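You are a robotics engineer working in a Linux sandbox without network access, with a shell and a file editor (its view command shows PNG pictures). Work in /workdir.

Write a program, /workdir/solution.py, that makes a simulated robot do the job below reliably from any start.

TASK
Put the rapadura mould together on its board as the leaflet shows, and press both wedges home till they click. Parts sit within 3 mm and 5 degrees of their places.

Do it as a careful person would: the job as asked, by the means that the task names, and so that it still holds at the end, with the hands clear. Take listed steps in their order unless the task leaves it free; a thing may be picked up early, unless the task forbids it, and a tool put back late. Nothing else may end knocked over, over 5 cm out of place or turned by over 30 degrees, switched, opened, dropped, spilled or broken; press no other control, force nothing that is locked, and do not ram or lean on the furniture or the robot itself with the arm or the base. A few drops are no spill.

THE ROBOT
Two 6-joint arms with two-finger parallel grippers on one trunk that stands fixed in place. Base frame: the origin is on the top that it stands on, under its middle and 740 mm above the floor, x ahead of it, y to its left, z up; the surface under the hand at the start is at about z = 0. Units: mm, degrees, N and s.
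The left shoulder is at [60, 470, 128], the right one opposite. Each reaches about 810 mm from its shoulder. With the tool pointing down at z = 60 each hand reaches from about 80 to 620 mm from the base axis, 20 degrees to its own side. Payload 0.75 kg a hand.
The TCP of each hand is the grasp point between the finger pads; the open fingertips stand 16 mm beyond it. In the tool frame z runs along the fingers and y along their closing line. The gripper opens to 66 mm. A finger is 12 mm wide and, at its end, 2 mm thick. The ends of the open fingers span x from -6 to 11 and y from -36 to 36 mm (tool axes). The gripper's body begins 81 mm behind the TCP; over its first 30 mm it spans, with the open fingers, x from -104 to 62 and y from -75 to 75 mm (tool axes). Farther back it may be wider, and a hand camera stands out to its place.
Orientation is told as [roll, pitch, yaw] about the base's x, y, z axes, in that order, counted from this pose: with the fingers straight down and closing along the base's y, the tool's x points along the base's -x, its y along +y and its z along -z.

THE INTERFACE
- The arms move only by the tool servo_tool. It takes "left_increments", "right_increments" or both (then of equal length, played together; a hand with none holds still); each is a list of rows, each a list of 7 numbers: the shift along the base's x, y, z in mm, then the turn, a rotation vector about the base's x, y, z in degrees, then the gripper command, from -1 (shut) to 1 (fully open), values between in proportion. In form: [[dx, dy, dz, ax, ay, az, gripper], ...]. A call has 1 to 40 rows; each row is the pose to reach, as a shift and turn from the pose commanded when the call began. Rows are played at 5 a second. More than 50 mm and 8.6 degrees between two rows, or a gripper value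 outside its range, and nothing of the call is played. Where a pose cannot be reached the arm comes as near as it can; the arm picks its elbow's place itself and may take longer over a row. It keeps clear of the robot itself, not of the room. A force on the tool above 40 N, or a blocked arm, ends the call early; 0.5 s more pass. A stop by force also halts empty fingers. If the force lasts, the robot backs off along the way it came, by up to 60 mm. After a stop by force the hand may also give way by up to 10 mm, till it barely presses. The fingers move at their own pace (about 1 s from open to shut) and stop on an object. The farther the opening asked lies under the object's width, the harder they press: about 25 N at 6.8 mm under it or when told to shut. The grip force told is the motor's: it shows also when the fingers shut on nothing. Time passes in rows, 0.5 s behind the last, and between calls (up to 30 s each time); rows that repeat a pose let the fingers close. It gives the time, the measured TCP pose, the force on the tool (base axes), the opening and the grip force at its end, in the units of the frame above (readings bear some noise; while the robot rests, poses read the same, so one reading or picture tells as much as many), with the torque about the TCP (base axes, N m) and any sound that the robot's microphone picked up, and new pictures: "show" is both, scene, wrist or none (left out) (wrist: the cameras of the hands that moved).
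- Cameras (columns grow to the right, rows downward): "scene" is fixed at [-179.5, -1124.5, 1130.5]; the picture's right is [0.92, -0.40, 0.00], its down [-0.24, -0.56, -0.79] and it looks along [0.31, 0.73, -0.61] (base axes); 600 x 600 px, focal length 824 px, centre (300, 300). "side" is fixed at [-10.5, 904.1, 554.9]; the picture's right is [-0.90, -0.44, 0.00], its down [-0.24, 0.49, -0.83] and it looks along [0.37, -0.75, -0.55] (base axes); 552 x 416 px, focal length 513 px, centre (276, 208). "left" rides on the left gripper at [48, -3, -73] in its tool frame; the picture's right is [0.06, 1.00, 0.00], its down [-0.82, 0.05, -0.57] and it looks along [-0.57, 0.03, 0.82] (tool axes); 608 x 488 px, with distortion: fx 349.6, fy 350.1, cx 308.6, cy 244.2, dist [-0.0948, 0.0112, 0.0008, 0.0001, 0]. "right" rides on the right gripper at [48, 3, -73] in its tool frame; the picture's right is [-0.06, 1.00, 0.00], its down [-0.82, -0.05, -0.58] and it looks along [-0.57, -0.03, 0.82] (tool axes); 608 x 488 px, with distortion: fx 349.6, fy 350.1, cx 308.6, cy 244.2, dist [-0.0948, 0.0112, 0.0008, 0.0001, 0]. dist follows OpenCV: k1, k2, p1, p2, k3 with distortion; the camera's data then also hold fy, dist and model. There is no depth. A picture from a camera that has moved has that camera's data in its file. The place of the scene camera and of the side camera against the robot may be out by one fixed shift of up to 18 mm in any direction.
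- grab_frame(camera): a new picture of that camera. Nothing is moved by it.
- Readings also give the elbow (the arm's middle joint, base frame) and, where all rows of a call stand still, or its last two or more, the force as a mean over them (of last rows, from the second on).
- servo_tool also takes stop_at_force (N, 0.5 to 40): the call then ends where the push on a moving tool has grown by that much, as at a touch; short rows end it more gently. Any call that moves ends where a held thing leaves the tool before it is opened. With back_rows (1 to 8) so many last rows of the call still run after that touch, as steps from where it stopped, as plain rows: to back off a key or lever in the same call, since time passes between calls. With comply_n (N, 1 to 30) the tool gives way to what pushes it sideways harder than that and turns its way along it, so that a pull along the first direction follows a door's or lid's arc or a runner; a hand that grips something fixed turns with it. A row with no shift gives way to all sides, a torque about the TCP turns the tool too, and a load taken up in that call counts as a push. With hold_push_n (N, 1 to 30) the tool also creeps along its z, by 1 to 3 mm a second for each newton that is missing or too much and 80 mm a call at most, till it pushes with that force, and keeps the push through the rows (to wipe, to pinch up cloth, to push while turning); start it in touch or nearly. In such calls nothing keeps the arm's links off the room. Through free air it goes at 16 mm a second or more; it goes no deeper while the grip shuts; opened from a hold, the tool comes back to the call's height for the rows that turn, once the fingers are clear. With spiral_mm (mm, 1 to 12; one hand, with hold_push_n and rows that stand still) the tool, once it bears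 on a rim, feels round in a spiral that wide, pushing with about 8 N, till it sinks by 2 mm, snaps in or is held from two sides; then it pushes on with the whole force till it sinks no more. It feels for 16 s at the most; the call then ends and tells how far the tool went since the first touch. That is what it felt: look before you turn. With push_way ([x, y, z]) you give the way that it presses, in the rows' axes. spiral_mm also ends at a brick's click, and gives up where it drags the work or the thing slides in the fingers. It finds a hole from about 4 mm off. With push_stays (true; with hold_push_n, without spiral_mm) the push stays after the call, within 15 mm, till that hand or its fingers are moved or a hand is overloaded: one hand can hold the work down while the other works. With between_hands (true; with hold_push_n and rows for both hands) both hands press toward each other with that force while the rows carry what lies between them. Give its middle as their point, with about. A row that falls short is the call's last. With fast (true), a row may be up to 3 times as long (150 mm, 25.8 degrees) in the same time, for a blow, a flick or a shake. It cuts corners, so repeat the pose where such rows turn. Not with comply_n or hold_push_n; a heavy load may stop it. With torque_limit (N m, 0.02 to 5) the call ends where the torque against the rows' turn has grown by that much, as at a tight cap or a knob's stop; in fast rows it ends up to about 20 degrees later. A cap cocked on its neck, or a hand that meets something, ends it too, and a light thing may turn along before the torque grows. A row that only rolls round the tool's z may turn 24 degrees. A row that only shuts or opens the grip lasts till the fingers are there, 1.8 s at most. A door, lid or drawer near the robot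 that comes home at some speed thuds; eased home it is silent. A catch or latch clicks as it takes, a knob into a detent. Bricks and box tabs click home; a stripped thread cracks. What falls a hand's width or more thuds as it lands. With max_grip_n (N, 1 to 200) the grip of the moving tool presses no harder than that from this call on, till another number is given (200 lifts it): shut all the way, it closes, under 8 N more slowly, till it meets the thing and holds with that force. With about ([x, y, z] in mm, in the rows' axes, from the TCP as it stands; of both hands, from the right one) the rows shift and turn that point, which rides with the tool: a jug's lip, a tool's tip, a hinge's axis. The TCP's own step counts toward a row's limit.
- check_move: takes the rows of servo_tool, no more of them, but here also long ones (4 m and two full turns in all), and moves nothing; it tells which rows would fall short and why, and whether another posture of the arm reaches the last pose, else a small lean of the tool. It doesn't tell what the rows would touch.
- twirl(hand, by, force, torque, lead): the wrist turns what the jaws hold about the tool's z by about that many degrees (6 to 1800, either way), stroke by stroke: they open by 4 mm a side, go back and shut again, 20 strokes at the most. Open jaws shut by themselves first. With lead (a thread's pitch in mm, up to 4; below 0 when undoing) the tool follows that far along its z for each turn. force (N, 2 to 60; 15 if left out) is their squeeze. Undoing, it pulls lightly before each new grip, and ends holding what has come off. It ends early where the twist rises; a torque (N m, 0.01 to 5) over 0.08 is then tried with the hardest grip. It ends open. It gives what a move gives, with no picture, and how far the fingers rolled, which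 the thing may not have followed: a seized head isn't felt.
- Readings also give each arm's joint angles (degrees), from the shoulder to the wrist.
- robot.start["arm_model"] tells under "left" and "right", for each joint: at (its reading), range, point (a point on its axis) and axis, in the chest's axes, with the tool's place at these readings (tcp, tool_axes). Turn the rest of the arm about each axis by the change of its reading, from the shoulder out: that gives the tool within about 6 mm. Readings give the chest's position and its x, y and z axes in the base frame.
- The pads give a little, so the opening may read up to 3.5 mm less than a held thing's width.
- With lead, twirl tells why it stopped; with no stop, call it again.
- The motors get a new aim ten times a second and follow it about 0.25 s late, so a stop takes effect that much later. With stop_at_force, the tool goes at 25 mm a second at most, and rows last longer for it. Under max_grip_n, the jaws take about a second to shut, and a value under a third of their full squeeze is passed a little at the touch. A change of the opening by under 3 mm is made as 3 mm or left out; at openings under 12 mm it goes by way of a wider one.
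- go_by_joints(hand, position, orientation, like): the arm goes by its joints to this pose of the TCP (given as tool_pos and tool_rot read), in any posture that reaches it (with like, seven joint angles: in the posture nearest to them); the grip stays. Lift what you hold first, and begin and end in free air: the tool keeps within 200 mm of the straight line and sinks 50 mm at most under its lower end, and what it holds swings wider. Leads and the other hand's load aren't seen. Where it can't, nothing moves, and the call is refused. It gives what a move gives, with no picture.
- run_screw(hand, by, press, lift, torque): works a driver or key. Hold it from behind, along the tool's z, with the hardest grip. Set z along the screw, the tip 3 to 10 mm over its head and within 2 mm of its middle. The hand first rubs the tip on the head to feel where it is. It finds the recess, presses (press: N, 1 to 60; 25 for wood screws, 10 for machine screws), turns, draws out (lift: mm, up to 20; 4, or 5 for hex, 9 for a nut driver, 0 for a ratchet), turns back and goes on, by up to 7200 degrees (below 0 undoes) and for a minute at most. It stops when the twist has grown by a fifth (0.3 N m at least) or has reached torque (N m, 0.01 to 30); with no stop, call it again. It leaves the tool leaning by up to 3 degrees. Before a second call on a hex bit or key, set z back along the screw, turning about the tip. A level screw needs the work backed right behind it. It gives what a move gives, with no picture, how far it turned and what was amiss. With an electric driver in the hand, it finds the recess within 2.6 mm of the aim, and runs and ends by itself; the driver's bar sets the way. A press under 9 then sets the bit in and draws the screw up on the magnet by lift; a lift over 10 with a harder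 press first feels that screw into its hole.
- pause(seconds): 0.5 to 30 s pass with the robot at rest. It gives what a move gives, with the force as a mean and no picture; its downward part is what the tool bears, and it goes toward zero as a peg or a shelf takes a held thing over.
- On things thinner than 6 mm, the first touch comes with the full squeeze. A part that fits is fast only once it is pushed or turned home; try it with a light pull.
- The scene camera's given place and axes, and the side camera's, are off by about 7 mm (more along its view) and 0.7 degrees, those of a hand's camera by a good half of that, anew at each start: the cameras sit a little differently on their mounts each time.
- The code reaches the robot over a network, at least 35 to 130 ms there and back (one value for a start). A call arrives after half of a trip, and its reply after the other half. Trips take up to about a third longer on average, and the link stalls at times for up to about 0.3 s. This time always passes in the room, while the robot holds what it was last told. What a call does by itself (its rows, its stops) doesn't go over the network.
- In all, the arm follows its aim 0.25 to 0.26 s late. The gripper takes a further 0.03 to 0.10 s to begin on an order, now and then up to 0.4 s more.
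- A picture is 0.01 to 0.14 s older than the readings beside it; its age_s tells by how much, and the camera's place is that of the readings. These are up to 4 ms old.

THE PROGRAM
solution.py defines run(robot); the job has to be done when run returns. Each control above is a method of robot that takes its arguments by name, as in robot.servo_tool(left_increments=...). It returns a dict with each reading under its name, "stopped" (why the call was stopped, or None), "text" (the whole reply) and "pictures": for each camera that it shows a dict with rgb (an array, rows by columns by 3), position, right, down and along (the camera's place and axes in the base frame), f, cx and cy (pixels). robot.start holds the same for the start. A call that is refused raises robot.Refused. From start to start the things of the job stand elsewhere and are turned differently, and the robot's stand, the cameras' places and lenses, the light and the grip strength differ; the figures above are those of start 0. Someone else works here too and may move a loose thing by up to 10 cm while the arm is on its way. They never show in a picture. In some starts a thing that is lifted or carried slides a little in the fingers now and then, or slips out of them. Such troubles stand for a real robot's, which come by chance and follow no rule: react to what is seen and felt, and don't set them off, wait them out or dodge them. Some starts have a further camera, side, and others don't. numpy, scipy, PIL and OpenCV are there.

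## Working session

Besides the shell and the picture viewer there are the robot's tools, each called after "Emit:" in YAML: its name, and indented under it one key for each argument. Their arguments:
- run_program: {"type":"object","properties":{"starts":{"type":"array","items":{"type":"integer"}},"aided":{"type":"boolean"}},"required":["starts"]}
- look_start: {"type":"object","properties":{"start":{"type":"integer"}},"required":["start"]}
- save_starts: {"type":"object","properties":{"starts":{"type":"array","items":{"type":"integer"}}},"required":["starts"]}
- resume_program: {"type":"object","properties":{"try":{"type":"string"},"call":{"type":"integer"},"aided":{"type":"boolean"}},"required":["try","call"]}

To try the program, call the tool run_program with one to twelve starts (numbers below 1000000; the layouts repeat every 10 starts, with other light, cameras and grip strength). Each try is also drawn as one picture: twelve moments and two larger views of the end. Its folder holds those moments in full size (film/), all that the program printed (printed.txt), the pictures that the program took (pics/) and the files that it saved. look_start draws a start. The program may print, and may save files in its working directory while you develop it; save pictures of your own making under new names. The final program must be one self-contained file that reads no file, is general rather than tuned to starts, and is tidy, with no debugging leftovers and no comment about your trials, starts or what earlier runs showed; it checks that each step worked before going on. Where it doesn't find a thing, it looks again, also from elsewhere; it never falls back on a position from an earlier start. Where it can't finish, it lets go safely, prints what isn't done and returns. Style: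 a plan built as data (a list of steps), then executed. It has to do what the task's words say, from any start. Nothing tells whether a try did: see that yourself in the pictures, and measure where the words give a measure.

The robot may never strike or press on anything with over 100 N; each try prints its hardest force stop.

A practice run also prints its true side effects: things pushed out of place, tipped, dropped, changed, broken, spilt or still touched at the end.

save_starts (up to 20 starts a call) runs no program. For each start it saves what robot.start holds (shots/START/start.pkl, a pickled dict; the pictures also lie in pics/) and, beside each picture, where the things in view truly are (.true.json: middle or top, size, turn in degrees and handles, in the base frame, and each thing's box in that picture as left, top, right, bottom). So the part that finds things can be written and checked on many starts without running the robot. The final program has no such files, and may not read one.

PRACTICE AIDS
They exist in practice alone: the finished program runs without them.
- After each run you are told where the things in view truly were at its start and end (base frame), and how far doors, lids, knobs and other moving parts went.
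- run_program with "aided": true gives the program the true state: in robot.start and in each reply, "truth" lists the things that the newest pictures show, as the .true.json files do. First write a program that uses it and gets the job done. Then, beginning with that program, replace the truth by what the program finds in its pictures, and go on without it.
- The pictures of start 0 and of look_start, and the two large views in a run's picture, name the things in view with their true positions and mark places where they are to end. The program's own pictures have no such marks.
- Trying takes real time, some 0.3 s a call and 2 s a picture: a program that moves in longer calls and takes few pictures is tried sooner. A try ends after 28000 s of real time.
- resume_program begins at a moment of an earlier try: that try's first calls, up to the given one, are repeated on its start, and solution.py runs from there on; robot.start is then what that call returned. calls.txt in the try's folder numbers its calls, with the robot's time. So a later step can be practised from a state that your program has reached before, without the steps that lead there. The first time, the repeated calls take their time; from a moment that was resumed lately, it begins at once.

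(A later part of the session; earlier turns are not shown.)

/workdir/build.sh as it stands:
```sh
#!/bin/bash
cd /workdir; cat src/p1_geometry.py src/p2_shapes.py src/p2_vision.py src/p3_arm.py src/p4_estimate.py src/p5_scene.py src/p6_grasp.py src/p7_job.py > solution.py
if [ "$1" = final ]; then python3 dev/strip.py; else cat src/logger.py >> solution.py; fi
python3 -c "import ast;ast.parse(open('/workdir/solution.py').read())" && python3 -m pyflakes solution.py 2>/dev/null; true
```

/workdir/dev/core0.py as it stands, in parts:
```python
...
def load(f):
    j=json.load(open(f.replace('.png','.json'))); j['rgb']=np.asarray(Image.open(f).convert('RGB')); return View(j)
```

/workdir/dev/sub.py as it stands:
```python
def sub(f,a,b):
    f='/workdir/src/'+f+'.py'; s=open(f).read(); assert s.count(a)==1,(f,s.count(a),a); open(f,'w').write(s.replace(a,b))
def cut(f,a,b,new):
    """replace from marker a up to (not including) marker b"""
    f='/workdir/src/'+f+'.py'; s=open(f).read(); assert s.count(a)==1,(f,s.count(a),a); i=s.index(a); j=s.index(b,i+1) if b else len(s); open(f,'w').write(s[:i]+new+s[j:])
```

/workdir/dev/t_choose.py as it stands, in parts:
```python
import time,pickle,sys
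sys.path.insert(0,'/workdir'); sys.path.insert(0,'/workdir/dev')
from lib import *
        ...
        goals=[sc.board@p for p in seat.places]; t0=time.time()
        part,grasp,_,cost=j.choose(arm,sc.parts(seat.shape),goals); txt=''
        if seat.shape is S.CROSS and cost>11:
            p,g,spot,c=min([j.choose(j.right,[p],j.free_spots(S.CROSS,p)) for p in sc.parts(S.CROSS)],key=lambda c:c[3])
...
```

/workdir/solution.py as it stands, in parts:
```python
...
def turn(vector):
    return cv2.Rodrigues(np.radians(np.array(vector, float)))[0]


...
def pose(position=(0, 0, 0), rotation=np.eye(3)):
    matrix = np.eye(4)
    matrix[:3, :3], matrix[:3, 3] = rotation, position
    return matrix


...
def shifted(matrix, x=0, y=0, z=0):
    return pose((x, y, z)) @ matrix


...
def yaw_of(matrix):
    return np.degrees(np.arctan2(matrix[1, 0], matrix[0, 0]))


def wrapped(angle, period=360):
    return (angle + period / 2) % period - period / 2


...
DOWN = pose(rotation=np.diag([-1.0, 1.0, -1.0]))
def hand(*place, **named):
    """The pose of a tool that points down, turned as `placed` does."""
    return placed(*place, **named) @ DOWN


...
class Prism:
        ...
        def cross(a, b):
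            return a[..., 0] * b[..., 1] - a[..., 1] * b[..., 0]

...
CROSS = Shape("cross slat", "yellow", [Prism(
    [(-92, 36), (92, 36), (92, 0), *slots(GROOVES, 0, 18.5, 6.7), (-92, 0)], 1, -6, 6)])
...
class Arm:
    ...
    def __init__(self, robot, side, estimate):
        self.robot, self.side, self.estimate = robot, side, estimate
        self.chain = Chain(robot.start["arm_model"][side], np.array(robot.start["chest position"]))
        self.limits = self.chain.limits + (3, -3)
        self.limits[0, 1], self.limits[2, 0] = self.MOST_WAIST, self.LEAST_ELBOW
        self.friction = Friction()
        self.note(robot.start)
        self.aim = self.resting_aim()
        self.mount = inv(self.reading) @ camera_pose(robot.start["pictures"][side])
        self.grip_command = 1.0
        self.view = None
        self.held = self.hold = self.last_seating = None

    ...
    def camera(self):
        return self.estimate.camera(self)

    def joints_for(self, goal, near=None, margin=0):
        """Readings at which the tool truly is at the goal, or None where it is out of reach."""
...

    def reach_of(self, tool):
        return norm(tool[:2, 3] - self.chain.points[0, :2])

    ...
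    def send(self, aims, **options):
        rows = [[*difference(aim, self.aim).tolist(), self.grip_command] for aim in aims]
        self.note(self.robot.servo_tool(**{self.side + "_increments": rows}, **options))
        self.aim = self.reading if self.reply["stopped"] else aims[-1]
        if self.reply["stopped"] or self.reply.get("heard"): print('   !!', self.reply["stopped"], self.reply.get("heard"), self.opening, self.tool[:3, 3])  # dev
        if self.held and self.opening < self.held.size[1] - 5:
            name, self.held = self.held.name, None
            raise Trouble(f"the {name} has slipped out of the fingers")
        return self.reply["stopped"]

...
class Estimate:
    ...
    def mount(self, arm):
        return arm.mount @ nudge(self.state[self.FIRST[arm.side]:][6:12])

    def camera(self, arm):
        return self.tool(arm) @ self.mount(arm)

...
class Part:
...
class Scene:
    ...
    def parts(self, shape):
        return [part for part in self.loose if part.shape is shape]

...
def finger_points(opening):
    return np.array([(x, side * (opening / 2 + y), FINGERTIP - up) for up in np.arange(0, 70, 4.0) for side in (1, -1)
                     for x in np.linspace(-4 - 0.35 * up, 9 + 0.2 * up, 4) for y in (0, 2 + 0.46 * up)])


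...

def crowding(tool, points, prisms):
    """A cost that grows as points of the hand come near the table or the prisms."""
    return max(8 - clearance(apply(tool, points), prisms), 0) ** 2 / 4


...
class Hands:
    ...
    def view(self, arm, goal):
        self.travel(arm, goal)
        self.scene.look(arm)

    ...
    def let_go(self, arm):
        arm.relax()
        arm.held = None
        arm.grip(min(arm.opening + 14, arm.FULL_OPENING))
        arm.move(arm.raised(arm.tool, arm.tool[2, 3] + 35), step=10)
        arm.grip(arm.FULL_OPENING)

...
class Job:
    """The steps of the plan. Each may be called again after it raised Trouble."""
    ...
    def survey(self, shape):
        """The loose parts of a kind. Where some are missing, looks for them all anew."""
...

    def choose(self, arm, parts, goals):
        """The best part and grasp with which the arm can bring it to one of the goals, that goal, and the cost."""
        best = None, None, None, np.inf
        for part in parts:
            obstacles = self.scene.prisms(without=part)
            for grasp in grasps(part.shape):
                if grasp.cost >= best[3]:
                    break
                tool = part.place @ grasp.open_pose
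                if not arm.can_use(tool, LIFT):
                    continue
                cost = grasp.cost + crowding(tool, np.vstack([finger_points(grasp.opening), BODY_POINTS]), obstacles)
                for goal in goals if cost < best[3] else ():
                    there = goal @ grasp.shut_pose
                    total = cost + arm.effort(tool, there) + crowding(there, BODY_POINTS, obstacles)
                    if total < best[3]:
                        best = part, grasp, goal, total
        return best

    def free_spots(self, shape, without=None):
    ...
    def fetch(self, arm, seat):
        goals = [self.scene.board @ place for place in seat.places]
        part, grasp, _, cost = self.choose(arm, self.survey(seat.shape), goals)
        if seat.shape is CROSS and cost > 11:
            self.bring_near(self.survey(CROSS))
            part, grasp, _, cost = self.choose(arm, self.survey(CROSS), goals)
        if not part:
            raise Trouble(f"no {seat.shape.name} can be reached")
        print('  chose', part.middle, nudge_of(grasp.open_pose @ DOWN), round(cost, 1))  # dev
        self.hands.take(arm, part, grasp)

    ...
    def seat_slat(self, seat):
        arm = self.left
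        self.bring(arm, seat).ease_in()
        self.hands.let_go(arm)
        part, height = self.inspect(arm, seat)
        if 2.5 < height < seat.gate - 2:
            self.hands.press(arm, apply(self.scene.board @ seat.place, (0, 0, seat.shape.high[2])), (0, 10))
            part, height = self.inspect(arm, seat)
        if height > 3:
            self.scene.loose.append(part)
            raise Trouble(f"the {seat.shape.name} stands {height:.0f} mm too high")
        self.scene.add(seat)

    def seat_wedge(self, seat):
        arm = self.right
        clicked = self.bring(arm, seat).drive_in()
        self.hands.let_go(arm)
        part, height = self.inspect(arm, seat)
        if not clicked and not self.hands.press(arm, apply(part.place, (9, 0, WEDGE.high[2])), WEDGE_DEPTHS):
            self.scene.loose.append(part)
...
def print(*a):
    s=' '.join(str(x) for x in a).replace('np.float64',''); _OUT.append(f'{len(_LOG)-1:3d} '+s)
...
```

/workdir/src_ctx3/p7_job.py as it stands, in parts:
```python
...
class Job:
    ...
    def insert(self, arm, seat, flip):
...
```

View /workdir/v/m.png

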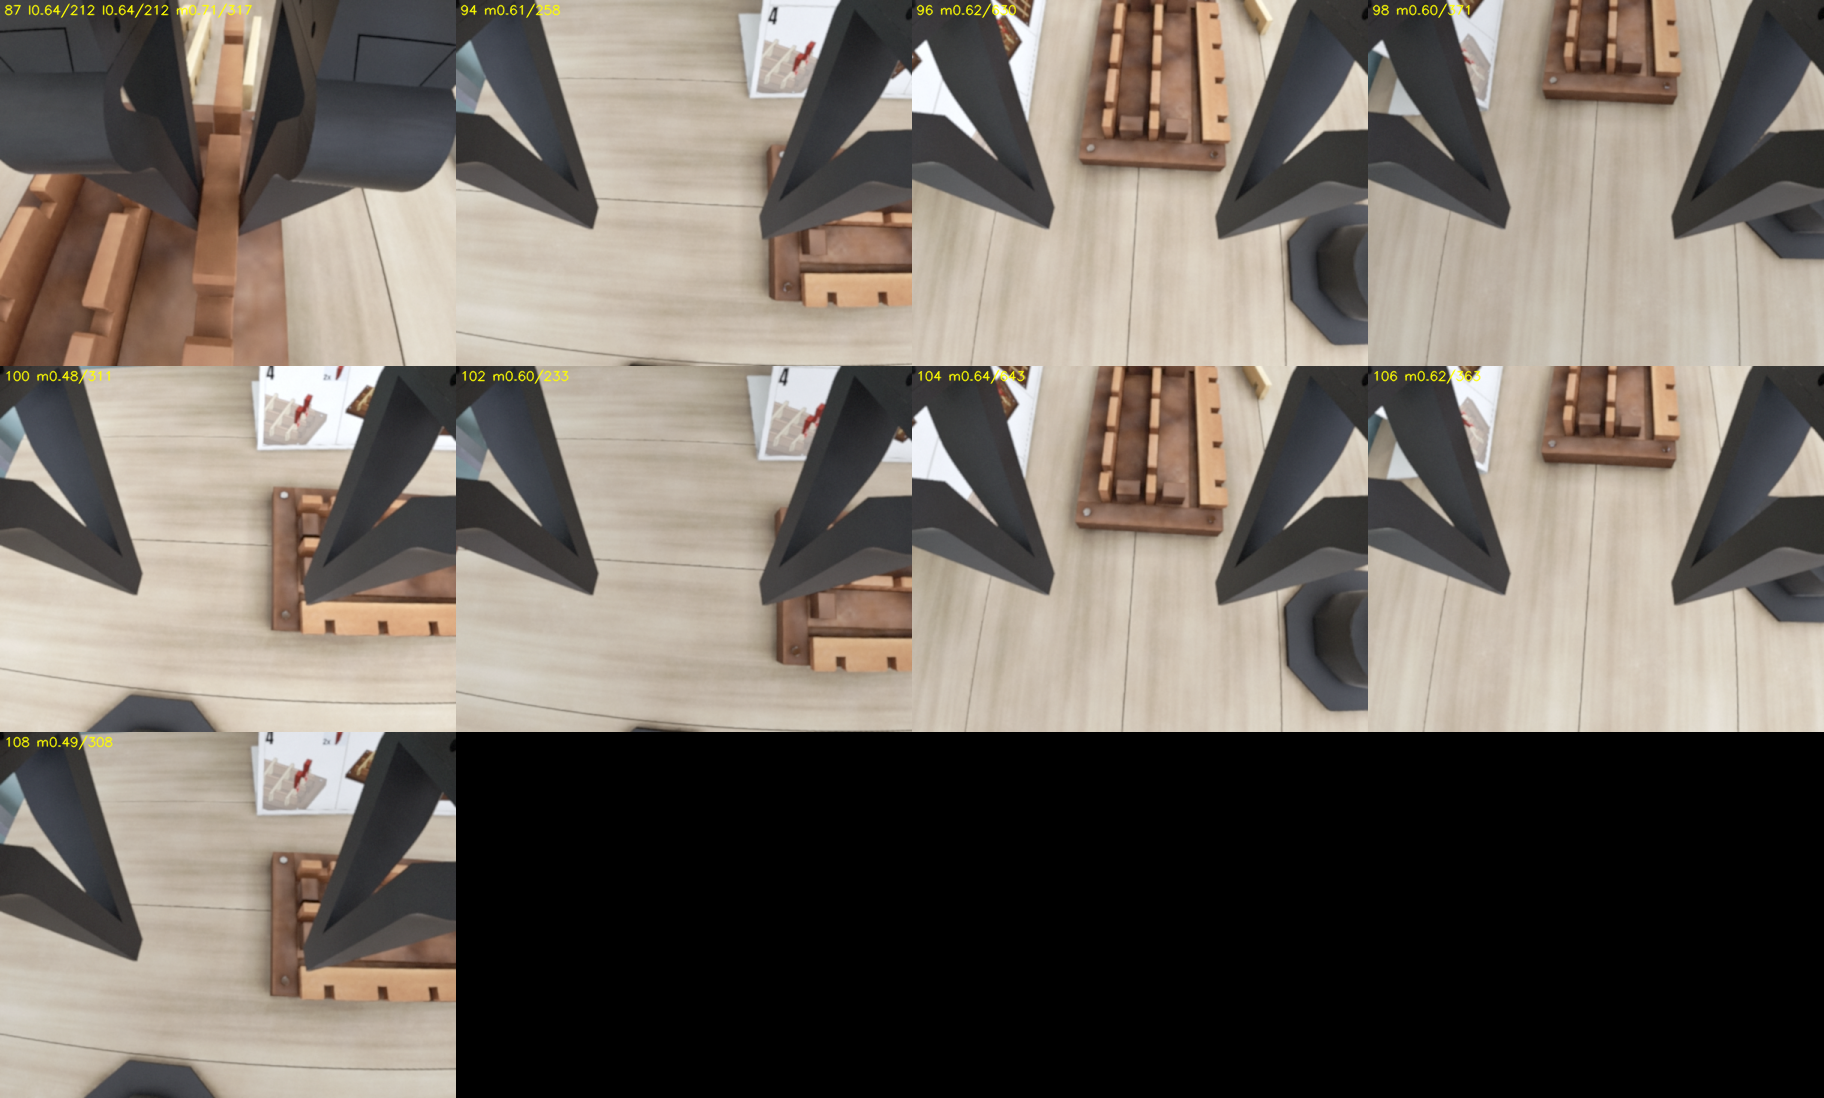

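```bash
cd /workdir; python3 - <<'E'
import sys; sys.path.insert(0,'/workdir/dev')
from sub import *
sub('p7_job','''    def choose(self, arm, parts, goals):''','''    def choose(self, arm, parts, goals, lift=0):''')
sub('p7_job','''                    if total < best[3]:
''','''                    if total < best[3]:
                        total += 10 * crowding(shifted(there, z=lift), finger_points(part.shape.size[1]), obstacles, 1.5)
                    if total < best[3]:
''')
sub('p6_grasp','''def crowding(tool, points, prisms):''','''def crowding(tool, points, prisms, room=8):''')
sub('p6_grasp','max(8 - clearance','max(room - clearance')
sub('p7_job','''self.choose(arm, self.survey(seat.shape), goals)''','''self.choose(arm, self.survey(seat.shape), goals, max(seat.gate - 4, 0))''')
sub('p7_job','''self.choose(arm, self.survey(CROSS), goals)''','''self.choose(arm, self.survey(CROSS), goals, max(seat.gate - 4, 0))''')
sub('p3_arm','''            name, self.held = self.held.name, None
''','''            name, self.held, self.lost = self.held.name, None, Part(self.held, self.tool @ self.hold)
''')
sub('p3_arm','self.held = self.hold = self.last_seating = None','self.held = self.hold = self.last_seating = self.lost = None')
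sub('p3_arm','''    def reach_of(self, tool):''','''    def facing(self, point, bearing, distance):
        """A pose in which the camera looks down on the point from that side, past the fingers, or None."""
        ray = turn((0, 0, bearing)) @ turn((0, 25, 0)) @ (0, 0, -1)
        for yaw in sorted(range(-180, 180, 30), key=lambda yaw: abs(wrapped(yaw - yaw_of(self.tool @ DOWN)))):
            level = hand(yaw=yaw)[:3, :3]
            axis = np.cross(level @ turn((0, -12, 0))[:, 2], ray)
            axes = turn(axis * np.degrees(np.arcsin(norm(axis))) / norm(axis)) @ level
            tool = pose(point - distance * ray - axes @ self.mount[:3, 3], axes)
            if self.joints_for(tool, margin=1) is not None:
                return tool
        return None

    def reach_of(self, tool):''')
sub('p7_job','''                self.hands.let_go(arm)


SLAT''','''                self.hands.let_go(arm)
        for arm in (self.left, self.right):
            if arm.lost:
                lost, arm.lost = arm.lost, None
                print('  LOST', lost.shape.name, lost.middle, yaw_of(lost.place))  # dev
                point = lost.middle * (1, 1, 0) + (0, 0, 30)
                for bearing in (0, 90, 180, 270, 45, 225):
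                    for looker in (arm, self.left, self.right):
                        goal = looker.facing(point, bearing, 300)
                        if goal is not None:
                            self.hands.view(looker, goal)
                            print('  VIEW', looker.side, looker.camera[:3].round(4).tolist())  # dev
                            break


SLAT''')
s=open('/workdir/dev/t_choose.py').read().replace("goals);","goals,max(seat.gate-4,0));").replace("sc.parts(seat.shape),goals)\n","sc.parts(seat.shape),goals,max(seat.gate-4,0))\n")
open('/workdir/dev/t_choose.py','w').write(s)
E
./build.sh; python3 dev/t_choose.py | grep -v "^    wedge" | cut -c1-150; cat > /tmp/t2.py <<'E'
import time,pickle,sys
sys.path.insert(0,'/workdir'); sys.path.insert(0,'/workdir/dev')
from lib import *
import solution as S
class R: start=pickle.load(open('/workdir/shots/9/start.pkl','rb'))
j=S.Job(R)
for p in [(320,150),(430,150),(400,500),(250,-150),(120,-100),(520,-100),(350,30)]:
    print(p,[[ (lambda T: None if T is None else int(T[2,3]))(a.facing(np.array([*p,30.]),b,300)) for b in (0,90,180,270,45,225)] for a in (j.left,j.right)])
E
python3 /tmp/t2.py
```

```text
{'name': 'long slat', 'centre': [391.0, 372.0, 21.0], 'size': [280.0, 12.0, 41.0], 'yaw': -13.0, 'tilt': 0, 'foot_top_z': [0.0, 41.0], 'box': [367, 45
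layout 0 [370. 150.] [3, 4, 2]
    cross slat [ 281. -154.] [ -38.    0.   33.   23.   -0. -178.] 5.5  0.3
    cross slat [ 357. -166.] [-47.   0.  34.   0. -28.   0.] 10.9  0.3
    cross slat [290. -80.] [-31.   0.  34.   0.  -8.   0.] 4.2 [was 11.0; stage [191. -52.] -> [290. -80.] 0 cost 4.1] 0.9
    cross slat [290. -80.] [ 31.   0.  34.  13.  -0. 180.] 4.0 [was inf; stage [ 409. -197.] -> [290. -80.] 180 cost 4.1] 0.4
layout 1 [370. 150.] [3, 4, 2]
    cross slat [ 172. -160.] [ -38.    0.   33.   23.   -0. -178.] 5.4  0.1
    cross slat [ 311. -138.] [-34.   0.  34.   0. -22.   0.] 7.6  0.1
    cross slat [290. -80.] [-31.   0.  34.   0.  -8.   0.] 4.2 [was 83.4; stage [ 403. -197.] -> [290. -80.] 0 cost 15.2] 2.4
    cross slat [290. -80.] [-31.   0.  34.   0.  -8.   0.] 4.0 [was 82.1; stage [ 434. -160.] -> [290. -80.] 0 cost 4.2] 0.4
layout 2 [320. 150.] [3, 4, 2]
    cross slat [ 316. -138.] [ -38.    0.   33.   23.   -0. -178.] 5.7  0.3
    cross slat [ 253. -165.] [ -50.    0.   33.   23.   -0. -178.] 6.8  0.3
    cross slat [290. -80.] [-31.   0.  34.   0.  -8.   0.] 4.3 [was 17.3; stage [ 429. -132.] -> [290. -80.] 0 cost 4.1] 1.1
    cross slat [290. -80.] [ 31.   0.  34.  13.  -0. 180.] 4.0 [was 20.4; stage [ 165. -191.] -> [290. -80.] 180 cost 4.2] 0.5
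layout 3 [370. 150.] [3, 4, 2]
    long slat [328. 348.] [ -3.   0.  36.   0.  -0. 180.] 10.7  0.6
    cross slat [ 337. -159.] [-34.   0.  34.   0. -22.   0.] 7.4  0.1
    cross slat [ 211. -189.] [ -51.    0.   32.   34.   -0. -177.] 8.5  0.1
    cross slat [290. -80.] [-31.   0.  34.   0.  -8.   0.] 4.2 [was 38.5; stage [ 461. -138.] -> [290. -80.] 0 cost 4.2] 0.7
    cross slat [290. -80.] [ 31.   0.  34.  13.  -0. 180.] 4.0 [was inf; stage [ 409. -191.] -> [290. -80.] 180 cost 4.2] 0.4
layout 4 [320. 150.] [3, 4, 2]
    cross slat [ 273. -154.] [ -38.    0.   33.   23.   -0. -178.] 5.6  1.1
    cross slat [290. -80.] [-31.   0.  34.   0.  -8.   0.] 4.2 [was 17.5; stage [ 392. -194.] -> [290. -80.] 0 cost 4.1] 3.4
    cross slat [290. -80.] [-31.   0.  34.   0.  -8.   0.] 4.3 [was 17.5; stage [168. -96.] -> [290. -80.] 0 cost 4.1] 2.7
    cross slat [290. -80.] [-31.   0.  34.   0.  -8.   0.] 4.0 [was inf; stage [ 99. -71.] -> [290. -80.] 0 cost 20.0] 1.5
layout 5 [320. 150.] [3, 4, 2]
    cross slat [ 242. -133.] [ -37.    0.   33.   13.   -0. -180.] 4.5  0.6
    cross slat [ 294. -141.] [-32.   0.  34.   0. -15.   0.] 5.7  0.6
    cross slat [290. -80.] [-31.   0.  34.   0.  -8.   0.] 4.3 [was 12.8; stage [ 191. -143.] -> [290. -80.] 0 cost 4.2] 1.6
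    cross slat [290. -80.] [-31.   0.  34.   0.  -8.   0.] 4.0 [was inf; stage [ 113. -142.] -> [290. -80.] 0 cost 11.6] 0.9
layout 6 [320. 150.] [3, 4, 2]
    cross slat [ 225. -160.] [ -38.    0.   33.   23.   -0. -178.] 5.6  0.2
    cross slat [ 281. -155.] [ -38.    0.   33.   23.   -0. -178.] 5.7  0.2
    cross slat [ 131. -106.] [-34.   0.  34.   0. -22.   0.] 7.9  0.2
    cross slat [290. -80.] [-31.   0.  34.   0.  -8.   0.] 4.0 [was 224.9; stage [ 440. -170.] -> [290. -80.] 0 cost 4.2] 0.4
layout 7 [320. 150.] [3, 4, 2]
    cross slat [ 258. -138.] [ -37.    0.   33.   13.   -0. -180.] 4.5  0.3
    cross slat [ 333. -135.] [ -50.    0.   33.   23.   -0. -178.] 6.9  0.3
    cross slat [ 400. -141.] [-35.   0.  34.   0. -28.   0.] 9.7  0.3
    cross slat [170. -33.] [-30.   1.  34.  -7.   0.   0.] 11.0  0.2
layout 8 [320. 150.] [3, 4, 2]
    cross slat [ 268. -139.] [-32.   0.  34.   0. -15.   0.] 5.6  0.6
    cross slat [ 181. -157.] [-46.   0.  34.   0. -22.   0.] 8.9  0.5
    cross slat [ 395. -161.] [-47.   0.  34.   0. -28.   0.] 10.8  0.5
    cross slat [290. -80.] [ 31.   0.  34.  13.  -0. 180.] 4.0 [was 104.5; stage [ 113. -137.] -> [290. -80.] 180 cost 17.1] 1.2
layout 9 [320. 150.] [3, 4, 2]
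    cross slat [ 253. -155.] [ -49.    0.   33.   13.   -0. -180.] 5.7  0.8
    cross slat [ 212. -152.] [ -38.    0.   33.   23.   -0. -178.] 5.7  0.8
    cross slat [290. -80.] [ 31.   0.  34.  13.  -0. 180.] 4.3 [was inf; stage [ 468. -107.] -> [290. -80.] 180 cost 4.1] 2.0
    cross slat [290. -80.] [-31.   0.  34.   0.  -8.   0.] 4.0 [was inf; stage [127. -67.] -> [290. -80.] 0 cost 5.7] 1.0
(320, 150) [[231, 228, 242, 242, 219, 240], [None, None, None, 220, None, 231]]
(430, 150) [[None, 228, 242, None, 217, 242], [None, None, None, 214, None, 224]]
(400, 500) [[235, 228, 242, 231, 237, 240], [None, None, None, None, None, None]]
(250, -150) [[None, 228, None, None, 221, None], [217, 240, None, 227, 238, 237]]
(120, -100) [[None, 228, None, None, 219, None], [214, None, None, 227, 233, None]]
(520, -100) [[None, 218, None, None, None, None], [None, None, 241, 216, None, 237]]
(350, 30) [[None, 228, 242, None, 217, None], [None, None, 239, 227, None, 237]]
```

Emit:
run_program:
  starts: [30,31,32,33,34,35,36,37,38,39,41,43]
  aided: true

```text
start 30: the program ran to its end; ended at 494 s after 345 calls; force stops 0; side effects: none; picture: runs/016_start30/film.png
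truly, at the start (base frame, mm): long slat middle [391.0, 372.0, 21.0], turned -13.0 degrees; long slat middle [352.0, 455.0, 21.0], turned -6.0 degrees; long slat middle [444.0, 538.0, 21.0], turned 13.0 degrees; cross slat middle [191.0, -52.0, 18.0], turned -72.0 degrees; cross slat middle [281.0, -154.0, 18.0], turned -94.0 degrees; cross slat middle [357.0, -166.0, 18.0], turned -92.0 degrees; cross slat middle [409.0, -197.0, 18.0], turned -102.0 degrees; wedge middle [493.0, -91.0, 37.0], turned -86.0 degrees; wedge middle [497.0, -145.0, 37.0], turned -86.0 degrees; wedge holder middle [495.0, -112.0, 11.0], turned -86.0 degrees; leaflet middle [687.0, 148.0, 133.0], turned -86.0 degrees
truly, at the end (base frame, mm): long slat middle [436.0, 149.0, 46.0], turned -90.0 degrees; long slat middle [370.0, 149.0, 46.0], turned -90.0 degrees; long slat middle [304.0, 149.0, 46.0], turned -90.0 degrees; cross slat middle [369.0, 44.0, 48.0], turned 180.0 degrees; cross slat middle [371.0, 184.0, 48.0], turned 180.0 degrees; cross slat middle [370.0, 114.0, 48.0], turned 0.0 degrees; cross slat middle [409.0, -197.0, 18.0], turned -102.0 degrees; wedge middle [493.0, -91.0, 37.0], turned -86.0 degrees; wedge middle [497.0, -145.0, 37.0], turned -86.0 degrees; wedge holder middle [495.0, -112.0, 11.0], turned -86.0 degrees; leaflet middle [687.0, 148.0, 133.0], turned -86.0 degrees
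341 seat a cross slat: TROUBLE the cross slat stands 5 mm too high
345 Not done: seat a cross slat; seat a cross slat; press a wedge home; press a wedge home; clear the hands

start 31: the program ran to its end; ended at 539 s after 370 calls; force stops 0; side effects: rm cross3 is still touched; picture: runs/016_start31/film.png
truly, at the start (base frame, mm): long slat middle [348.0, 397.0, 21.0], turned 1.0 degrees; long slat middle [351.0, 469.0, 21.0], turned 1.0 degrees; long slat middle [453.0, 532.0, 21.0], turned -6.0 degrees; cross slat middle [172.0, -160.0, 18.0], turned -122.0 degrees; cross slat middle [311.0, -138.0, 18.0], turned -108.0 degrees; cross slat middle [403.0, -197.0, 18.0], turned -91.0 degrees; cross slat middle [434.0, -160.0, 18.0], turned -90.0 degrees; wedge middle [502.0, -146.0, 37.0], turned -61.0 degrees; wedge middle [528.0, -194.0, 37.0], turned -61.0 degrees; wedge holder middle [512.0, -165.0, 11.0], turned -61.0 degrees; leaflet middle [665.0, 135.0, 133.0], turned -87.0 degrees
truly, at the end (base frame, mm): long slat middle [370.0, 150.0, 46.0], turned 90.0 degrees; long slat middle [304.0, 150.0, 46.0], turned -90.0 degrees; long slat middle [436.0, 150.0, 46.0], turned -90.0 degrees; cross slat middle [371.0, 185.0, 48.0], turned 180.0 degrees; cross slat middle [370.0, 115.0, 48.0], turned 0.0 degrees; cross slat middle [370.0, 44.0, 48.0], turned 0.0 degrees; cross slat middle [372.0, 41.0, 120.0], turned -1.0 degrees; wedge middle [502.0, -146.0, 37.0], turned -61.0 degrees; wedge middle [528.0, -194.0, 37.0], turned -61.0 degrees; wedge holder middle [512.0, -165.0, 11.0], turned -61.0 degrees; leaflet middle [665.0, 135.0, 133.0], turned -87.0 degrees
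369 seat a cross slat: TROUBLE the cross slat does not go into its seat
370 Not done: seat a cross slat; seat a cross slat; press a wedge home; press a wedge home; clear the hands

start 32: the program ran to its end; ended at 455 s after 309 calls; force stops 0; side effects: none; picture: runs/016_start32/film.png
truly, at the start (base frame, mm): long slat middle [341.0, 362.0, 21.0], turned 3.0 degrees; long slat middle [455.0, 434.0, 21.0], turned -13.0 degrees; long slat middle [402.0, 539.0, 21.0], turned -9.0 degrees; cross slat middle [165.0, -191.0, 18.0], turned -91.0 degrees; cross slat middle [253.0, -165.0, 18.0], turned -103.0 degrees; cross slat middle [316.0, -138.0, 18.0], turned -87.0 degrees; cross slat middle [429.0, -132.0, 18.0], turned -81.0 degrees; wedge middle [507.0, -131.0, 37.0], turned -94.0 degrees; wedge middle [503.0, -185.0, 37.0], turned -94.0 degrees; wedge holder middle [505.0, -153.0, 11.0], turned -94.0 degrees; leaflet middle [620.0, 141.0, 133.0], turned -93.0 degrees
truly, at the end (base frame, mm): long slat middle [254.0, 151.0, 46.0], turned 90.0 degrees; long slat middle [386.0, 151.0, 46.0], turned -90.0 degrees; long slat middle [320.0, 151.0, 46.0], turned -90.0 degrees; cross slat middle [320.0, 255.0, 48.0], turned -180.0 degrees; cross slat middle [320.0, 115.0, 48.0], turned 180.0 degrees; cross slat middle [321.0, 185.0, 48.0], turned 0.0 degrees; cross slat middle [319.0, 46.0, 48.0], turned 0.0 degrees; wedge middle [287.0, 27.0, 61.0], turned -90.0 degrees; wedge middle [353.0, 27.0, 61.0], turned -90.0 degrees; wedge holder middle [506.0, -152.0, 11.0], turned -94.0 degrees; rapadura block middle [658.0, -385.0, 51.0], turned -82.0 degrees; rapadura block middle [655.0, -420.0, 17.0], turned -93.0 degrees
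308 clear the hands
309 The mould is together, and both wedges have clicked.

start 33: the program ran to its end; ended at 509 s after 355 calls; force stops 0; side effects: none; picture: runs/016_start33/film.png
truly, at the start (base frame, mm): long slat middle [328.0, 348.0, 21.0], turned -1.0 degrees; long slat middle [459.0, 423.0, 21.0], turned 8.0 degrees; long slat middle [437.0, 539.0, 21.0], turned 10.0 degrees; cross slat middle [211.0, -189.0, 18.0], turned -114.0 degrees; cross slat middle [337.0, -159.0, 18.0], turned -80.0 degrees; cross slat middle [409.0, -191.0, 18.0], turned -91.0 degrees; cross slat middle [461.0, -138.0, 18.0], turned -87.0 degrees; wedge middle [520.0, -37.0, 37.0], turned -99.0 degrees; wedge middle [512.0, -90.0, 37.0], turned -99.0 degrees; wedge holder middle [517.0, -58.0, 11.0], turned -99.0 degrees; leaflet middle [694.0, 76.0, 133.0], turned -95.0 degrees
truly, at the end (base frame, mm): long slat middle [304.0, 150.0, 46.0], turned 90.0 degrees; long slat middle [436.0, 150.0, 46.0], turned -90.0 degrees; long slat middle [370.0, 150.0, 46.0], turned -90.0 degrees; cross slat middle [370.0, 114.0, 48.0], turned 180.0 degrees; cross slat middle [370.0, 185.0, 48.0], turned 0.0 degrees; cross slat middle [369.0, 255.0, 48.0], turned -180.0 degrees; cross slat middle [371.0, 45.0, 48.0], turned 0.0 degrees; wedge middle [403.0, 27.0, 61.0], turned -90.0 degrees; wedge middle [337.0, 27.0, 61.0], turned -90.0 degrees
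354 clear the hands
355 The mould is together, and both wedges have clicked.

start 34: the program ran to its end; ended at 475 s after 320 calls; force stops 0; side effects: none; picture: runs/016_start34/film.png
truly, at the start (base frame, mm): long slat middle [328.0, 357.0, 21.0], turned 5.0 degrees; long slat middle [376.0, 453.0, 21.0], turned 2.0 degrees; long slat middle [341.0, 543.0, 21.0], turned 11.0 degrees; cross slat middle [98.0, -71.0, 18.0], turned -92.0 degrees; cross slat middle [168.0, -96.0, 18.0], turned -71.0 degrees; cross slat middle [272.0, -154.0, 18.0], turned -85.0 degrees; cross slat middle [392.0, -194.0, 18.0], turned -72.0 degrees; wedge middle [471.0, -8.0, 37.0], turned -108.0 degrees; wedge middle [454.0, -59.0, 37.0], turned -108.0 degrees; wedge holder middle [465.0, -28.0, 11.0], turned -108.0 degrees; leaflet middle [638.0, 197.0, 133.0], turned -93.0 degrees
truly, at the end (base frame, mm): long slat middle [386.0, 151.0, 46.0], turned 90.0 degrees; long slat middle [320.0, 150.0, 46.0], turned -90.0 degrees; long slat middle [254.0, 149.0, 46.0], turned -90.0 degrees; cross slat middle [321.0, 255.0, 48.0], turned 0.0 degrees; cross slat middle [319.0, 45.0, 48.0], turned 1.0 degrees; cross slat middle [320.0, 184.0, 48.0], turned -179.0 degrees; cross slat middle [320.0, 114.0, 48.0], turned 1.0 degrees; wedge middle [353.0, 27.0, 61.0], turned -90.0 degrees; wedge middle [287.0, 27.0, 61.0], turned -90.0 degrees; rapadura block middle [658.0, -385.0, 51.0], turned -82.0 degrees
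319 clear the hands
320 The mould is together, and both wedges have clicked.

start 35: the program ran to its end; ended at 499 s after 364 calls; force stops 0; side effects: none; picture: runs/016_start35/film.png
truly, at the start (base frame, mm): long slat middle [322.0, 376.0, 21.0], turned -14.0 degrees; long slat middle [395.0, 465.0, 21.0], turned -1.0 degrees; long slat middle [393.0, 523.0, 21.0], turned -2.0 degrees; cross slat middle [113.0, -142.0, 18.0], turned -90.0 degrees; cross slat middle [191.0, -143.0, 18.0], turned -83.0 degrees; cross slat middle [242.0, -133.0, 18.0], turned -88.0 degrees; cross slat middle [294.0, -141.0, 18.0], turned -80.0 degrees; wedge middle [463.0, -91.0, 37.0], turned -92.0 degrees; wedge middle [461.0, -145.0, 37.0], turned -92.0 degrees; wedge holder middle [462.0, -113.0, 11.0], turned -92.0 degrees; leaflet middle [657.0, 151.0, 133.0], turned -92.0 degrees
truly, at the end (base frame, mm): long slat middle [386.0, 150.0, 46.0], turned -90.0 degrees; long slat middle [254.0, 150.0, 46.0], turned -90.0 degrees; long slat middle [320.0, 150.0, 46.0], turned -90.0 degrees; cross slat middle [320.0, 254.0, 48.0], turned 0.0 degrees; cross slat middle [320.0, 45.0, 48.0], turned 0.0 degrees; cross slat middle [320.0, 184.0, 48.0], turned 180.0 degrees; cross slat middle [320.0, 114.0, 48.0], turned 180.0 degrees; wedge middle [287.0, 27.0, 61.0], turned -90.0 degrees; wedge middle [353.0, 27.0, 61.0], turned -90.0 degrees; wedge holder middle [462.0, -113.0, 11.0], turned -92.0 degrees; rapadura block middle [658.0, -385.0, 51.0], turned -82.0 degrees
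363 clear the hands
364 The mould is together, and both wedges have clicked.

start 36: the program ran to its end; ended at 446 s after 317 calls; force stops 0; side effects: none; picture: runs/016_start36/film.png
truly, at the start (base frame, mm): long slat middle [354.0, 376.0, 21.0], turned 3.0 degrees; long slat middle [374.0, 442.0, 21.0], turned -1.0 degrees; long slat middle [358.0, 521.0, 21.0], turned -13.0 degrees; cross slat middle [131.0, -106.0, 18.0], turned -128.0 degrees; cross slat middle [225.0, -160.0, 18.0], turned -95.0 degrees; cross slat middle [440.0, -170.0, 18.0], turned -85.0 degrees; cross slat middle [281.0, -155.0, 18.0], turned -87.0 degrees; wedge middle [555.0, -104.0, 37.0], turned -126.0 degrees; wedge middle [524.0, -148.0, 37.0], turned -126.0 degrees; leaflet middle [637.0, 172.0, 133.0], turned -94.0 degrees; wedge holder middle [543.0, -121.0, 11.0], turned -126.0 degrees
truly, at the end (base frame, mm): long slat middle [320.0, 150.0, 46.0], turned 90.0 degrees; long slat middle [254.0, 149.0, 46.0], turned -90.0 degrees; long slat middle [386.0, 150.0, 46.0], turned -90.0 degrees; cross slat middle [320.0, 45.0, 48.0], turned 1.0 degrees; cross slat middle [321.0, 185.0, 48.0], turned -180.0 degrees; cross slat middle [321.0, 254.0, 48.0], turned 1.0 degrees; cross slat middle [321.0, 115.0, 48.0], turned -180.0 degrees; wedge middle [353.0, 27.0, 61.0], turned -90.0 degrees; wedge middle [287.0, 27.0, 61.0], turned -90.0 degrees; rapadura block middle [658.0, -385.0, 51.0], turned -82.0 degrees
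316 clear the hands
317 The mould is together, and both wedges have clicked.

start 37: the program ran to its end; ended at 421 s after 298 calls; force stops 0; side effects: none; picture: runs/016_start37/film.png
truly, at the start (base frame, mm): long slat middle [331.0, 375.0, 21.0], turned 0.0 degrees; long slat middle [310.0, 434.0, 21.0], turned -3.0 degrees; long slat middle [357.0, 512.0, 21.0], turned 11.0 degrees; cross slat middle [170.0, -33.0, 18.0], turned -81.0 degrees; cross slat middle [258.0, -138.0, 18.0], turned -81.0 degrees; cross slat middle [333.0, -135.0, 18.0], turned -91.0 degrees; cross slat middle [400.0, -141.0, 18.0], turned -78.0 degrees; wedge middle [488.0, -53.0, 37.0], turned -109.0 degrees; wedge middle [471.0, -104.0, 37.0], turned -109.0 degrees; leaflet middle [618.0, 242.0, 133.0], turned -94.0 degrees; rapadura block middle [658.0, -385.0, 51.0], turned -82.0 degrees; rapadura block middle [655.0, -420.0, 17.0], turned -93.0 degrees; rapadura block middle [660.0, -350.0, 17.0], turned -86.0 degrees; wedge holder middle [481.0, -73.0, 11.0], turned -109.0 degrees
truly, at the end (base frame, mm): long slat middle [320.0, 150.0, 46.0], turned -90.0 degrees; long slat middle [386.0, 150.0, 46.0], turned -90.0 degrees; long slat middle [254.0, 149.0, 46.0], turned -90.0 degrees; cross slat middle [321.0, 254.0, 48.0], turned 0.0 degrees; cross slat middle [321.0, 184.0, 48.0], turned -180.0 degrees; cross slat middle [321.0, 114.0, 48.0], turned -180.0 degrees; cross slat middle [321.0, 45.0, 48.0], turned 0.0 degrees; wedge middle [353.0, 27.0, 61.0], turned -90.0 degrees; wedge middle [287.0, 27.0, 61.0], turned -90.0 degrees; leaflet middle [618.0, 242.0, 133.0], turned -94.0 degrees; rapadura block middle [658.0, -385.0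, 51.0], turned -82.0 degrees
297 clear the hands
298 The mould is together, and both wedges have clicked.

start 38: the program ran to its end; ended at 310 s after 246 calls; force stops 0; side effects: rm cross2 is still touched; picture: runs/016_start38/film.png
truly, at the start (base frame, mm): long slat middle [311.0, 364.0, 21.0], turned 6.0 degrees; long slat middle [341.0, 437.0, 21.0], turned 0.0 degrees; long slat middle [337.0, 478.0, 21.0], turned 3.0 degrees; cross slat middle [113.0, -137.0, 18.0], turned -103.0 degrees; cross slat middle [181.0, -157.0, 18.0], turned -100.0 degrees; cross slat middle [268.0, -139.0, 18.0], turned -70.0 degrees; cross slat middle [395.0, -161.0, 18.0], turned -60.0 degrees; wedge middle [524.0, -97.0, 37.0], turned -91.0 degrees; wedge middle [523.0, -151.0, 37.0], turned -91.0 degrees; wedge holder middle [523.0, -118.0, 11.0], turned -91.0 degrees; leaflet middle [622.0, 192.0, 133.0], turned -91.0 degrees
truly, at the end (base frame, mm): long slat middle [387.0, 149.0, 46.0], turned 90.0 degrees; long slat middle [321.0, 149.0, 46.0], turned -90.0 degrees; long slat middle [254.0, 149.0, 46.0], turned -90.0 degrees; cross slat middle [113.0, -137.0, 18.0], turned -103.0 degrees; cross slat middle [181.0, -157.0, 18.0], turned -100.0 degrees; cross slat middle [334.0, 183.0, 119.0], turned 0.0 degrees; cross slat middle [395.0, -161.0, 18.0], turned -60.0 degrees; wedge middle [524.0, -97.0, 37.0], turned -91.0 degrees; wedge middle [523.0, -151.0, 37.0], turned -91.0 degrees; leaflet middle [622.0, 192.0, 133.0], turned -91.0 degrees; wedge holder middle [523.0, -118.0, 11.0], turned -91.0 degrees; rapadura block middle [658.0, -385.0, 51.0], turned -82.0 degrees
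245 seat a cross slat: TROUBLE the cross slat does not go into its seat
246 Not done: seat a cross slat; seat a cross slat; seat a cross slat; seat a cross slat; press a wedge home; press a wedge home; clear the hands

start 39: the program ran to its end; ended at 644 s after 470 calls; force stops 0; side effects: none; picture: runs/016_start39/film.png
truly, at the start (base frame, mm): long slat middle [345.0, 361.0, 21.0], turned -4.0 degrees; long slat middle [309.0, 433.0, 21.0], turned -11.0 degrees; long slat middle [400.0, 531.0, 21.0], turned -3.0 degrees; cross slat middle [127.0, -67.0, 18.0], turned -72.0 degrees; cross slat middle [253.0, -155.0, 18.0], turned -88.0 degrees; cross slat middle [212.0, -152.0, 18.0], turned -88.0 degrees; cross slat middle [468.0, -107.0, 18.0], turned -110.0 degrees; wedge middle [550.0, -64.0, 37.0], turned -83.0 degrees; wedge middle [557.0, -117.0, 37.0], turned -83.0 degrees; leaflet middle [626.0, 218.0, 133.0], turned -85.0 degrees; rapadura block middle [658.0, -385.0, 51.0], turned -82.0 degrees; rapadura block middle [655.0, -420.0, 17.0], turned -93.0 degrees; rapadura block middle [660.0, -350.0, 17.0], turned -86.0 degrees
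truly, at the end (base frame, mm): long slat middle [320.0, 151.0, 46.0], turned -90.0 degrees; long slat middle [386.0, 151.0, 46.0], turned -90.0 degrees; long slat middle [254.0, 151.0, 46.0], turned -90.0 degrees; cross slat middle [319.0, 256.0, 48.0], turned 0.0 degrees; cross slat middle [320.0, 186.0, 48.0], turned -180.0 degrees; cross slat middle [320.0, 115.0, 48.0], turned 0.0 degrees; cross slat middle [321.0, 46.0, 48.0], turned -180.0 degrees; wedge middle [353.0, 27.0, 61.0], turned -90.0 degrees; wedge middle [287.0, 27.0, 61.0], turned -90.0 degrees; rapadura block middle [658.0, -385.0, 51.0], turned -82.0 degrees; leaflet middle [626.0, 218.0, 133.0], turned -85.0 degrees; rapadura block middle [655.0, -420.0, 17.0], turned -93.0 degrees
469 clear the hands
470 The mould is together, and both wedges have clicked.

start 41: the program ran to its end; ended at 177 s after 112 calls; force stops 0; side effects: none; picture: runs/016_start41/film.png
truly, at the start (base frame, mm): long slat middle [348.0, 397.0, 21.0], turned 1.0 degrees; long slat middle [351.0, 469.0, 21.0], turned 1.0 degrees; long slat middle [453.0, 532.0, 21.0], turned -6.0 degrees; cross slat middle [172.0, -160.0, 18.0], turned -122.0 degrees; cross slat middle [311.0, -138.0, 18.0], turned -108.0 degrees; cross slat middle [403.0, -197.0, 18.0], turned -91.0 degrees; cross slat middle [434.0, -160.0, 18.0], turned -90.0 degrees; wedge middle [502.0, -146.0, 37.0], turned -61.0 degrees; wedge middle [528.0, -194.0, 37.0], turned -61.0 degrees; wedge holder middle [512.0, -165.0, 11.0], turned -61.0 degrees; leaflet middle [665.0, 135.0, 133.0], turned -87.0 degrees
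truly, at the end (base frame, mm): long slat middle [371.0, 149.0, 46.0], turned 90.0 degrees; long slat middle [289.0, 149.0, 36.0], turned -90.0 degrees; long slat middle [436.0, 151.0, 46.0], turned -90.0 degrees; cross slat middle [172.0, -160.0, 18.0], turned -122.0 degrees; cross slat middle [311.0, -138.0, 18.0], turned -108.0 degrees; cross slat middle [403.0, -197.0, 18.0], turned -91.0 degrees; cross slat middle [434.0, -160.0, 18.0], turned -90.0 degrees; wedge middle [502.0, -146.0, 37.0], turned -61.0 degrees; wedge middle [528.0, -194.0, 37.0], turned -61.0 degrees; wedge holder middle [512.0, -165.0, 11.0], turned -61.0 degrees
112 seat a long slat: TROUBLE no loose long slat is to be seen
112 Not done: seat a long slat; seat a cross slat; seat a cross slat; seat a cross slat; seat a cross slat; press a wedge home; press a wedge home; clear the hands

start 43: the program ran to its end; ended at 151 s after 110 calls; force stops 0; side effects: none; picture: runs/016_start43/film.png
truly, at the start (base frame, mm): long slat middle [328.0, 348.0, 21.0], turned -1.0 degrees; long slat middle [459.0, 423.0, 21.0], turned 8.0 degrees; long slat middle [437.0, 539.0, 21.0], turned 10.0 degrees; cross slat middle [211.0, -189.0, 18.0], turned -114.0 degrees; cross slat middle [337.0, -159.0, 18.0], turned -80.0 degrees; cross slat middle [409.0, -191.0, 18.0], turned -91.0 degrees; cross slat middle [461.0, -138.0, 18.0], turned -87.0 degrees; wedge middle [520.0, -37.0, 37.0], turned -99.0 degrees; wedge middle [512.0, -90.0, 37.0], turned -99.0 degrees; wedge holder middle [517.0, -58.0, 11.0], turned -99.0 degrees; leaflet middle [694.0, 76.0, 133.0], turned -95.0 degrees
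truly, at the end (base frame, mm): long slat middle [328.0, 346.0, 21.0], turned -1.0 degrees; long slat middle [436.0, 149.0, 46.0], turned -90.0 degrees; long slat middle [370.0, 149.0, 46.0], turned -90.0 degrees; cross slat middle [211.0, -189.0, 18.0], turned -114.0 degrees; cross slat middle [337.0, -159.0, 18.0], turned -80.0 degrees; cross slat middle [409.0, -191.0, 18.0], turned -91.0 degrees; cross slat middle [461.0, -138.0, 18.0], turned -87.0 degrees; wedge middle [520.0, -37.0, 37.0], turned -99.0 degrees; wedge middle [512.0, -90.0, 37.0], turned -99.0 degrees; leaflet middle [694.0, 76.0, 133.0], turned -95.0 degrees
   if self.go(*goals, **options):
       ~~~~~~~^^^^^^^^^^^^^^^^^^^
  File "solution.py", line 590, in go
    return self.follow(path[1:] + path[-1:], **options)
           ~~~~~~~~~~~^^^^^^^^^^^^^^^^^^^^^^^^^^^^^^^^^
  File "solution.py", line 549, in follow
    raise Trouble(f"the {self.side} arm cannot reach {goal[:3, 3].round()}")
<run_path>.Trouble: the left arm cannot reach [299. 428. 232.]
```

```bash
cd /workdir; grep -H -E "TROUBLE|LOST|!! stop" runs/016_*/out.txt | sed 's/runs.016_start//; s/.out.txt//' | cut -c1-170; echo; tail -42 runs/016_start30/out.txt | cut -c1-140
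```

```text
30:215 seat a cross slat: TROUBLE the cross slat stands 4 mm too high
30:278 seat a cross slat: TROUBLE the cross slat stands 4 mm too high
30:341 seat a cross slat: TROUBLE the cross slat stands 5 mm too high
31: 67 seat a long slat: TROUBLE the long slat stands 5 mm too high
31:248 seat a cross slat: TROUBLE the cross slat stands 20 mm too high
31:258 seat a cross slat: TROUBLE the cross slat is not where it was
31:369 seat a cross slat: TROUBLE the cross slat does not go into its seat
36:155 seat a cross slat: TROUBLE the cross slat stands 5 mm too high
38:155 seat a cross slat: TROUBLE the cross slat stands 16 mm too high
38:206 seat a cross slat: TROUBLE the cross slat does not go into its seat
38:245 seat a cross slat: TROUBLE the cross slat does not go into its seat
39:193    !! stopped in row 6 (right hand): the held thing left the tool; the commanded pose is now the measured one None 0.0 [464.5 -90.3 131.6]
39:193 seat a cross slat: TROUBLE the cross slat has slipped out of the fingers
39:197   LOST cross slat [ 452.4 -123.7  116.4] 69.95175636292628
39:435 press a wedge home: TROUBLE the wedge does not click
41: 80    !! stopped in row 3 (left hand): the held thing left the tool; the commanded pose is now the measured one None 0.0 [306.  148.8  75.5]
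41: 80 seat a long slat: TROUBLE the long slat has slipped out of the fingers
41: 84   LOST long slat [305.9 152.2  59.6] -89.25482623585557
41:104 seat a long slat: TROUBLE no loose long slat is to be seen
41:112 seat a long slat: TROUBLE no loose long slat is to be seen
43:104    !! stopped in row 4 (left hand): the held thing left the tool; the commanded pose is now the measured one None 0.0 [322.5 343.3 106.4]
43:104 seat a long slat: TROUBLE the long slat has slipped out of the fingers
43:108   LOST long slat [325.4 343.2  91.1] -0.7520957076187703

212    push 10 [ 0.1 -0.4  2.3 -0.6 -0.6 -0. ] [-0.5  0.1 19.1]
215    misfit [-0.7 -0.2  2.2  0.7  1.  -0.1]
215 seat a cross slat: TROUBLE the cross slat stands 4 mm too high
219   stage [368.6  45.   50.2] [290. -80.   0.] 180.0 [ -37.2    0.    33.5   12.6   -0.  -179.6] 27.363426432004484
224    take 45 [ 1.8 -1.2  1.3  0.6  0.4  0.1]
230    gripped 10.9 [-1.2  1.5  6. ]
234       still 0.76 [-1.  -0.1  0.1 -0.   0.3 -0.1] slid 0.82 [-1.5 -0.1 -1.1 -0.   1.4 -0.1]
240   chose [290.6 -78.9  18. ] [ 31.3   0.   34.3  12.6  -0.  179.6] 4.2
247    take 45 [ 3.4  0.4 -2.8  0.6  0.2 -0.1]
249    take 32 [-0.8  0.6  0.6  0.3  0.1 -0. ]
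252    gripped 11.2 [ 1.1 -0.2 -0.3]
256       still 0.71 [ 0.1 -0.1  0.9  0.  -0.2  0.1] slid 0.8 [ 0.3 -0.1  1.6  0.  -0.6  0.1]
259    line up 0.94 [ 0.5  0.2 42.7 -0.1 -0.   0.1]
261    hover 0 [-0.4 -0.4 22.  -0.   0.1  0.1] [-0.6  0.7 -1.6]
263    peck  0 [-0.2  0.1  9.8 -0.1 -0.  -0.3] [ 1.4 -2.   2.9] 9.9
264    down 0.0 [-0.8  0.6  1.2  0.2  0.1 -0.2] [ 1.  -2.7 13.3]
269    misfit [-0.5 -0.2  1.8  0.7  1.  -0.1]
274    push 0 [ 0.5 -0.4  1.8 -0.2  0.  -0.1] [ 2.  -2.8 10.3]
275    push 10 [ 0.5 -0.4  1.6 -0.7 -0.5 -0.3] [-0.1 -0.5 18.9]
278    misfit [-0.7 -0.2  2.4  0.7  1.  -0. ]
278 seat a cross slat: TROUBLE the cross slat stands 4 mm too high
282   stage [367.8  44.2  50.4] [290. -80.   0.] 0.0 [-31.3   0.   34.3   0.   -8.    0. ] 26.905143524383117
289    take 45 [-0.6 -2.  -4.8 -0.4  0.1 -0.3]
294    gripped 11.2 [-0.2 -0.2  0.3]
298       still 0.72 [ 0.1  0.2 -0.3 -0.1 -0.2 -0.1] slid 0.82 [ 0.8  0.2  0.5 -0.1 -1.6 -0. ]
304   chose [291.1 -79.1  18. ] [-31.3   0.   34.3   0.   -8.    0. ] 4.2
308    take 45 [ 2.9 -1.  -0.5  0.2  0.2 -0.4]
311    take 32 [ 0.2  0.  -0.4  0.   0.2  0.1]
317    gripped 11.2 [-0.3 -0.   1.5]
321       still 0.73 [-0.3 -0.   0.3  0.1  0.4 -0. ] slid 0.79 [-0.5 -0.1  0.8  0.   0.8  0. ]
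323       still 0.8 [-0.3  0.   0.3  0.   0.4  0. ] slid 0.87 [-0.5 -0.   0.7  0.   0.8  0. ]
323    line up 1.14 [-0.5 -0.4 43.2  0.1 -0.2 -0.2]
324    hover 0 [-0.4  0.2 21.5  0.1  0.1 -0. ] [ 1.8 -2.7  3.4]
326       still 0.83 [-0.3  0.   0.5  0.   0.3  0. ] slid 0.9 [ 0.7 -0.1  2.7  0.  -1.1 -0. ]
326    peck  0 [ 1.1  0.5 10.5  0.1 -0.1  0.1] [ 2.5 -1.8  2.4] 10.7
327    down 0.0 [ 1.2  0.1  0.7  0.  -0.   0.1] [ 0.2 -2.6 11. ]
332    misfit [-0.6  0.1  1.8 -0.2  1.1 -0. ]
337    push 0 [ 0.1 -0.3  1.9 -0.1  0.1 -0.2] [ 1.1 -0.5  7. ]
338    push 10 [ 0.2 -1.3  1.9 -0.6 -0.3 -0.4] [-0.2 -1.7 18.1]
341    misfit [-0.9  0.1  2.4 -0.1  1.4 -0. ]
341 seat a cross slat: TROUBLE the cross slat stands 5 mm too high
345 Not done: seat a cross slat; seat a cross slat; press a wedge home; press a wedge home; clear the hands
```

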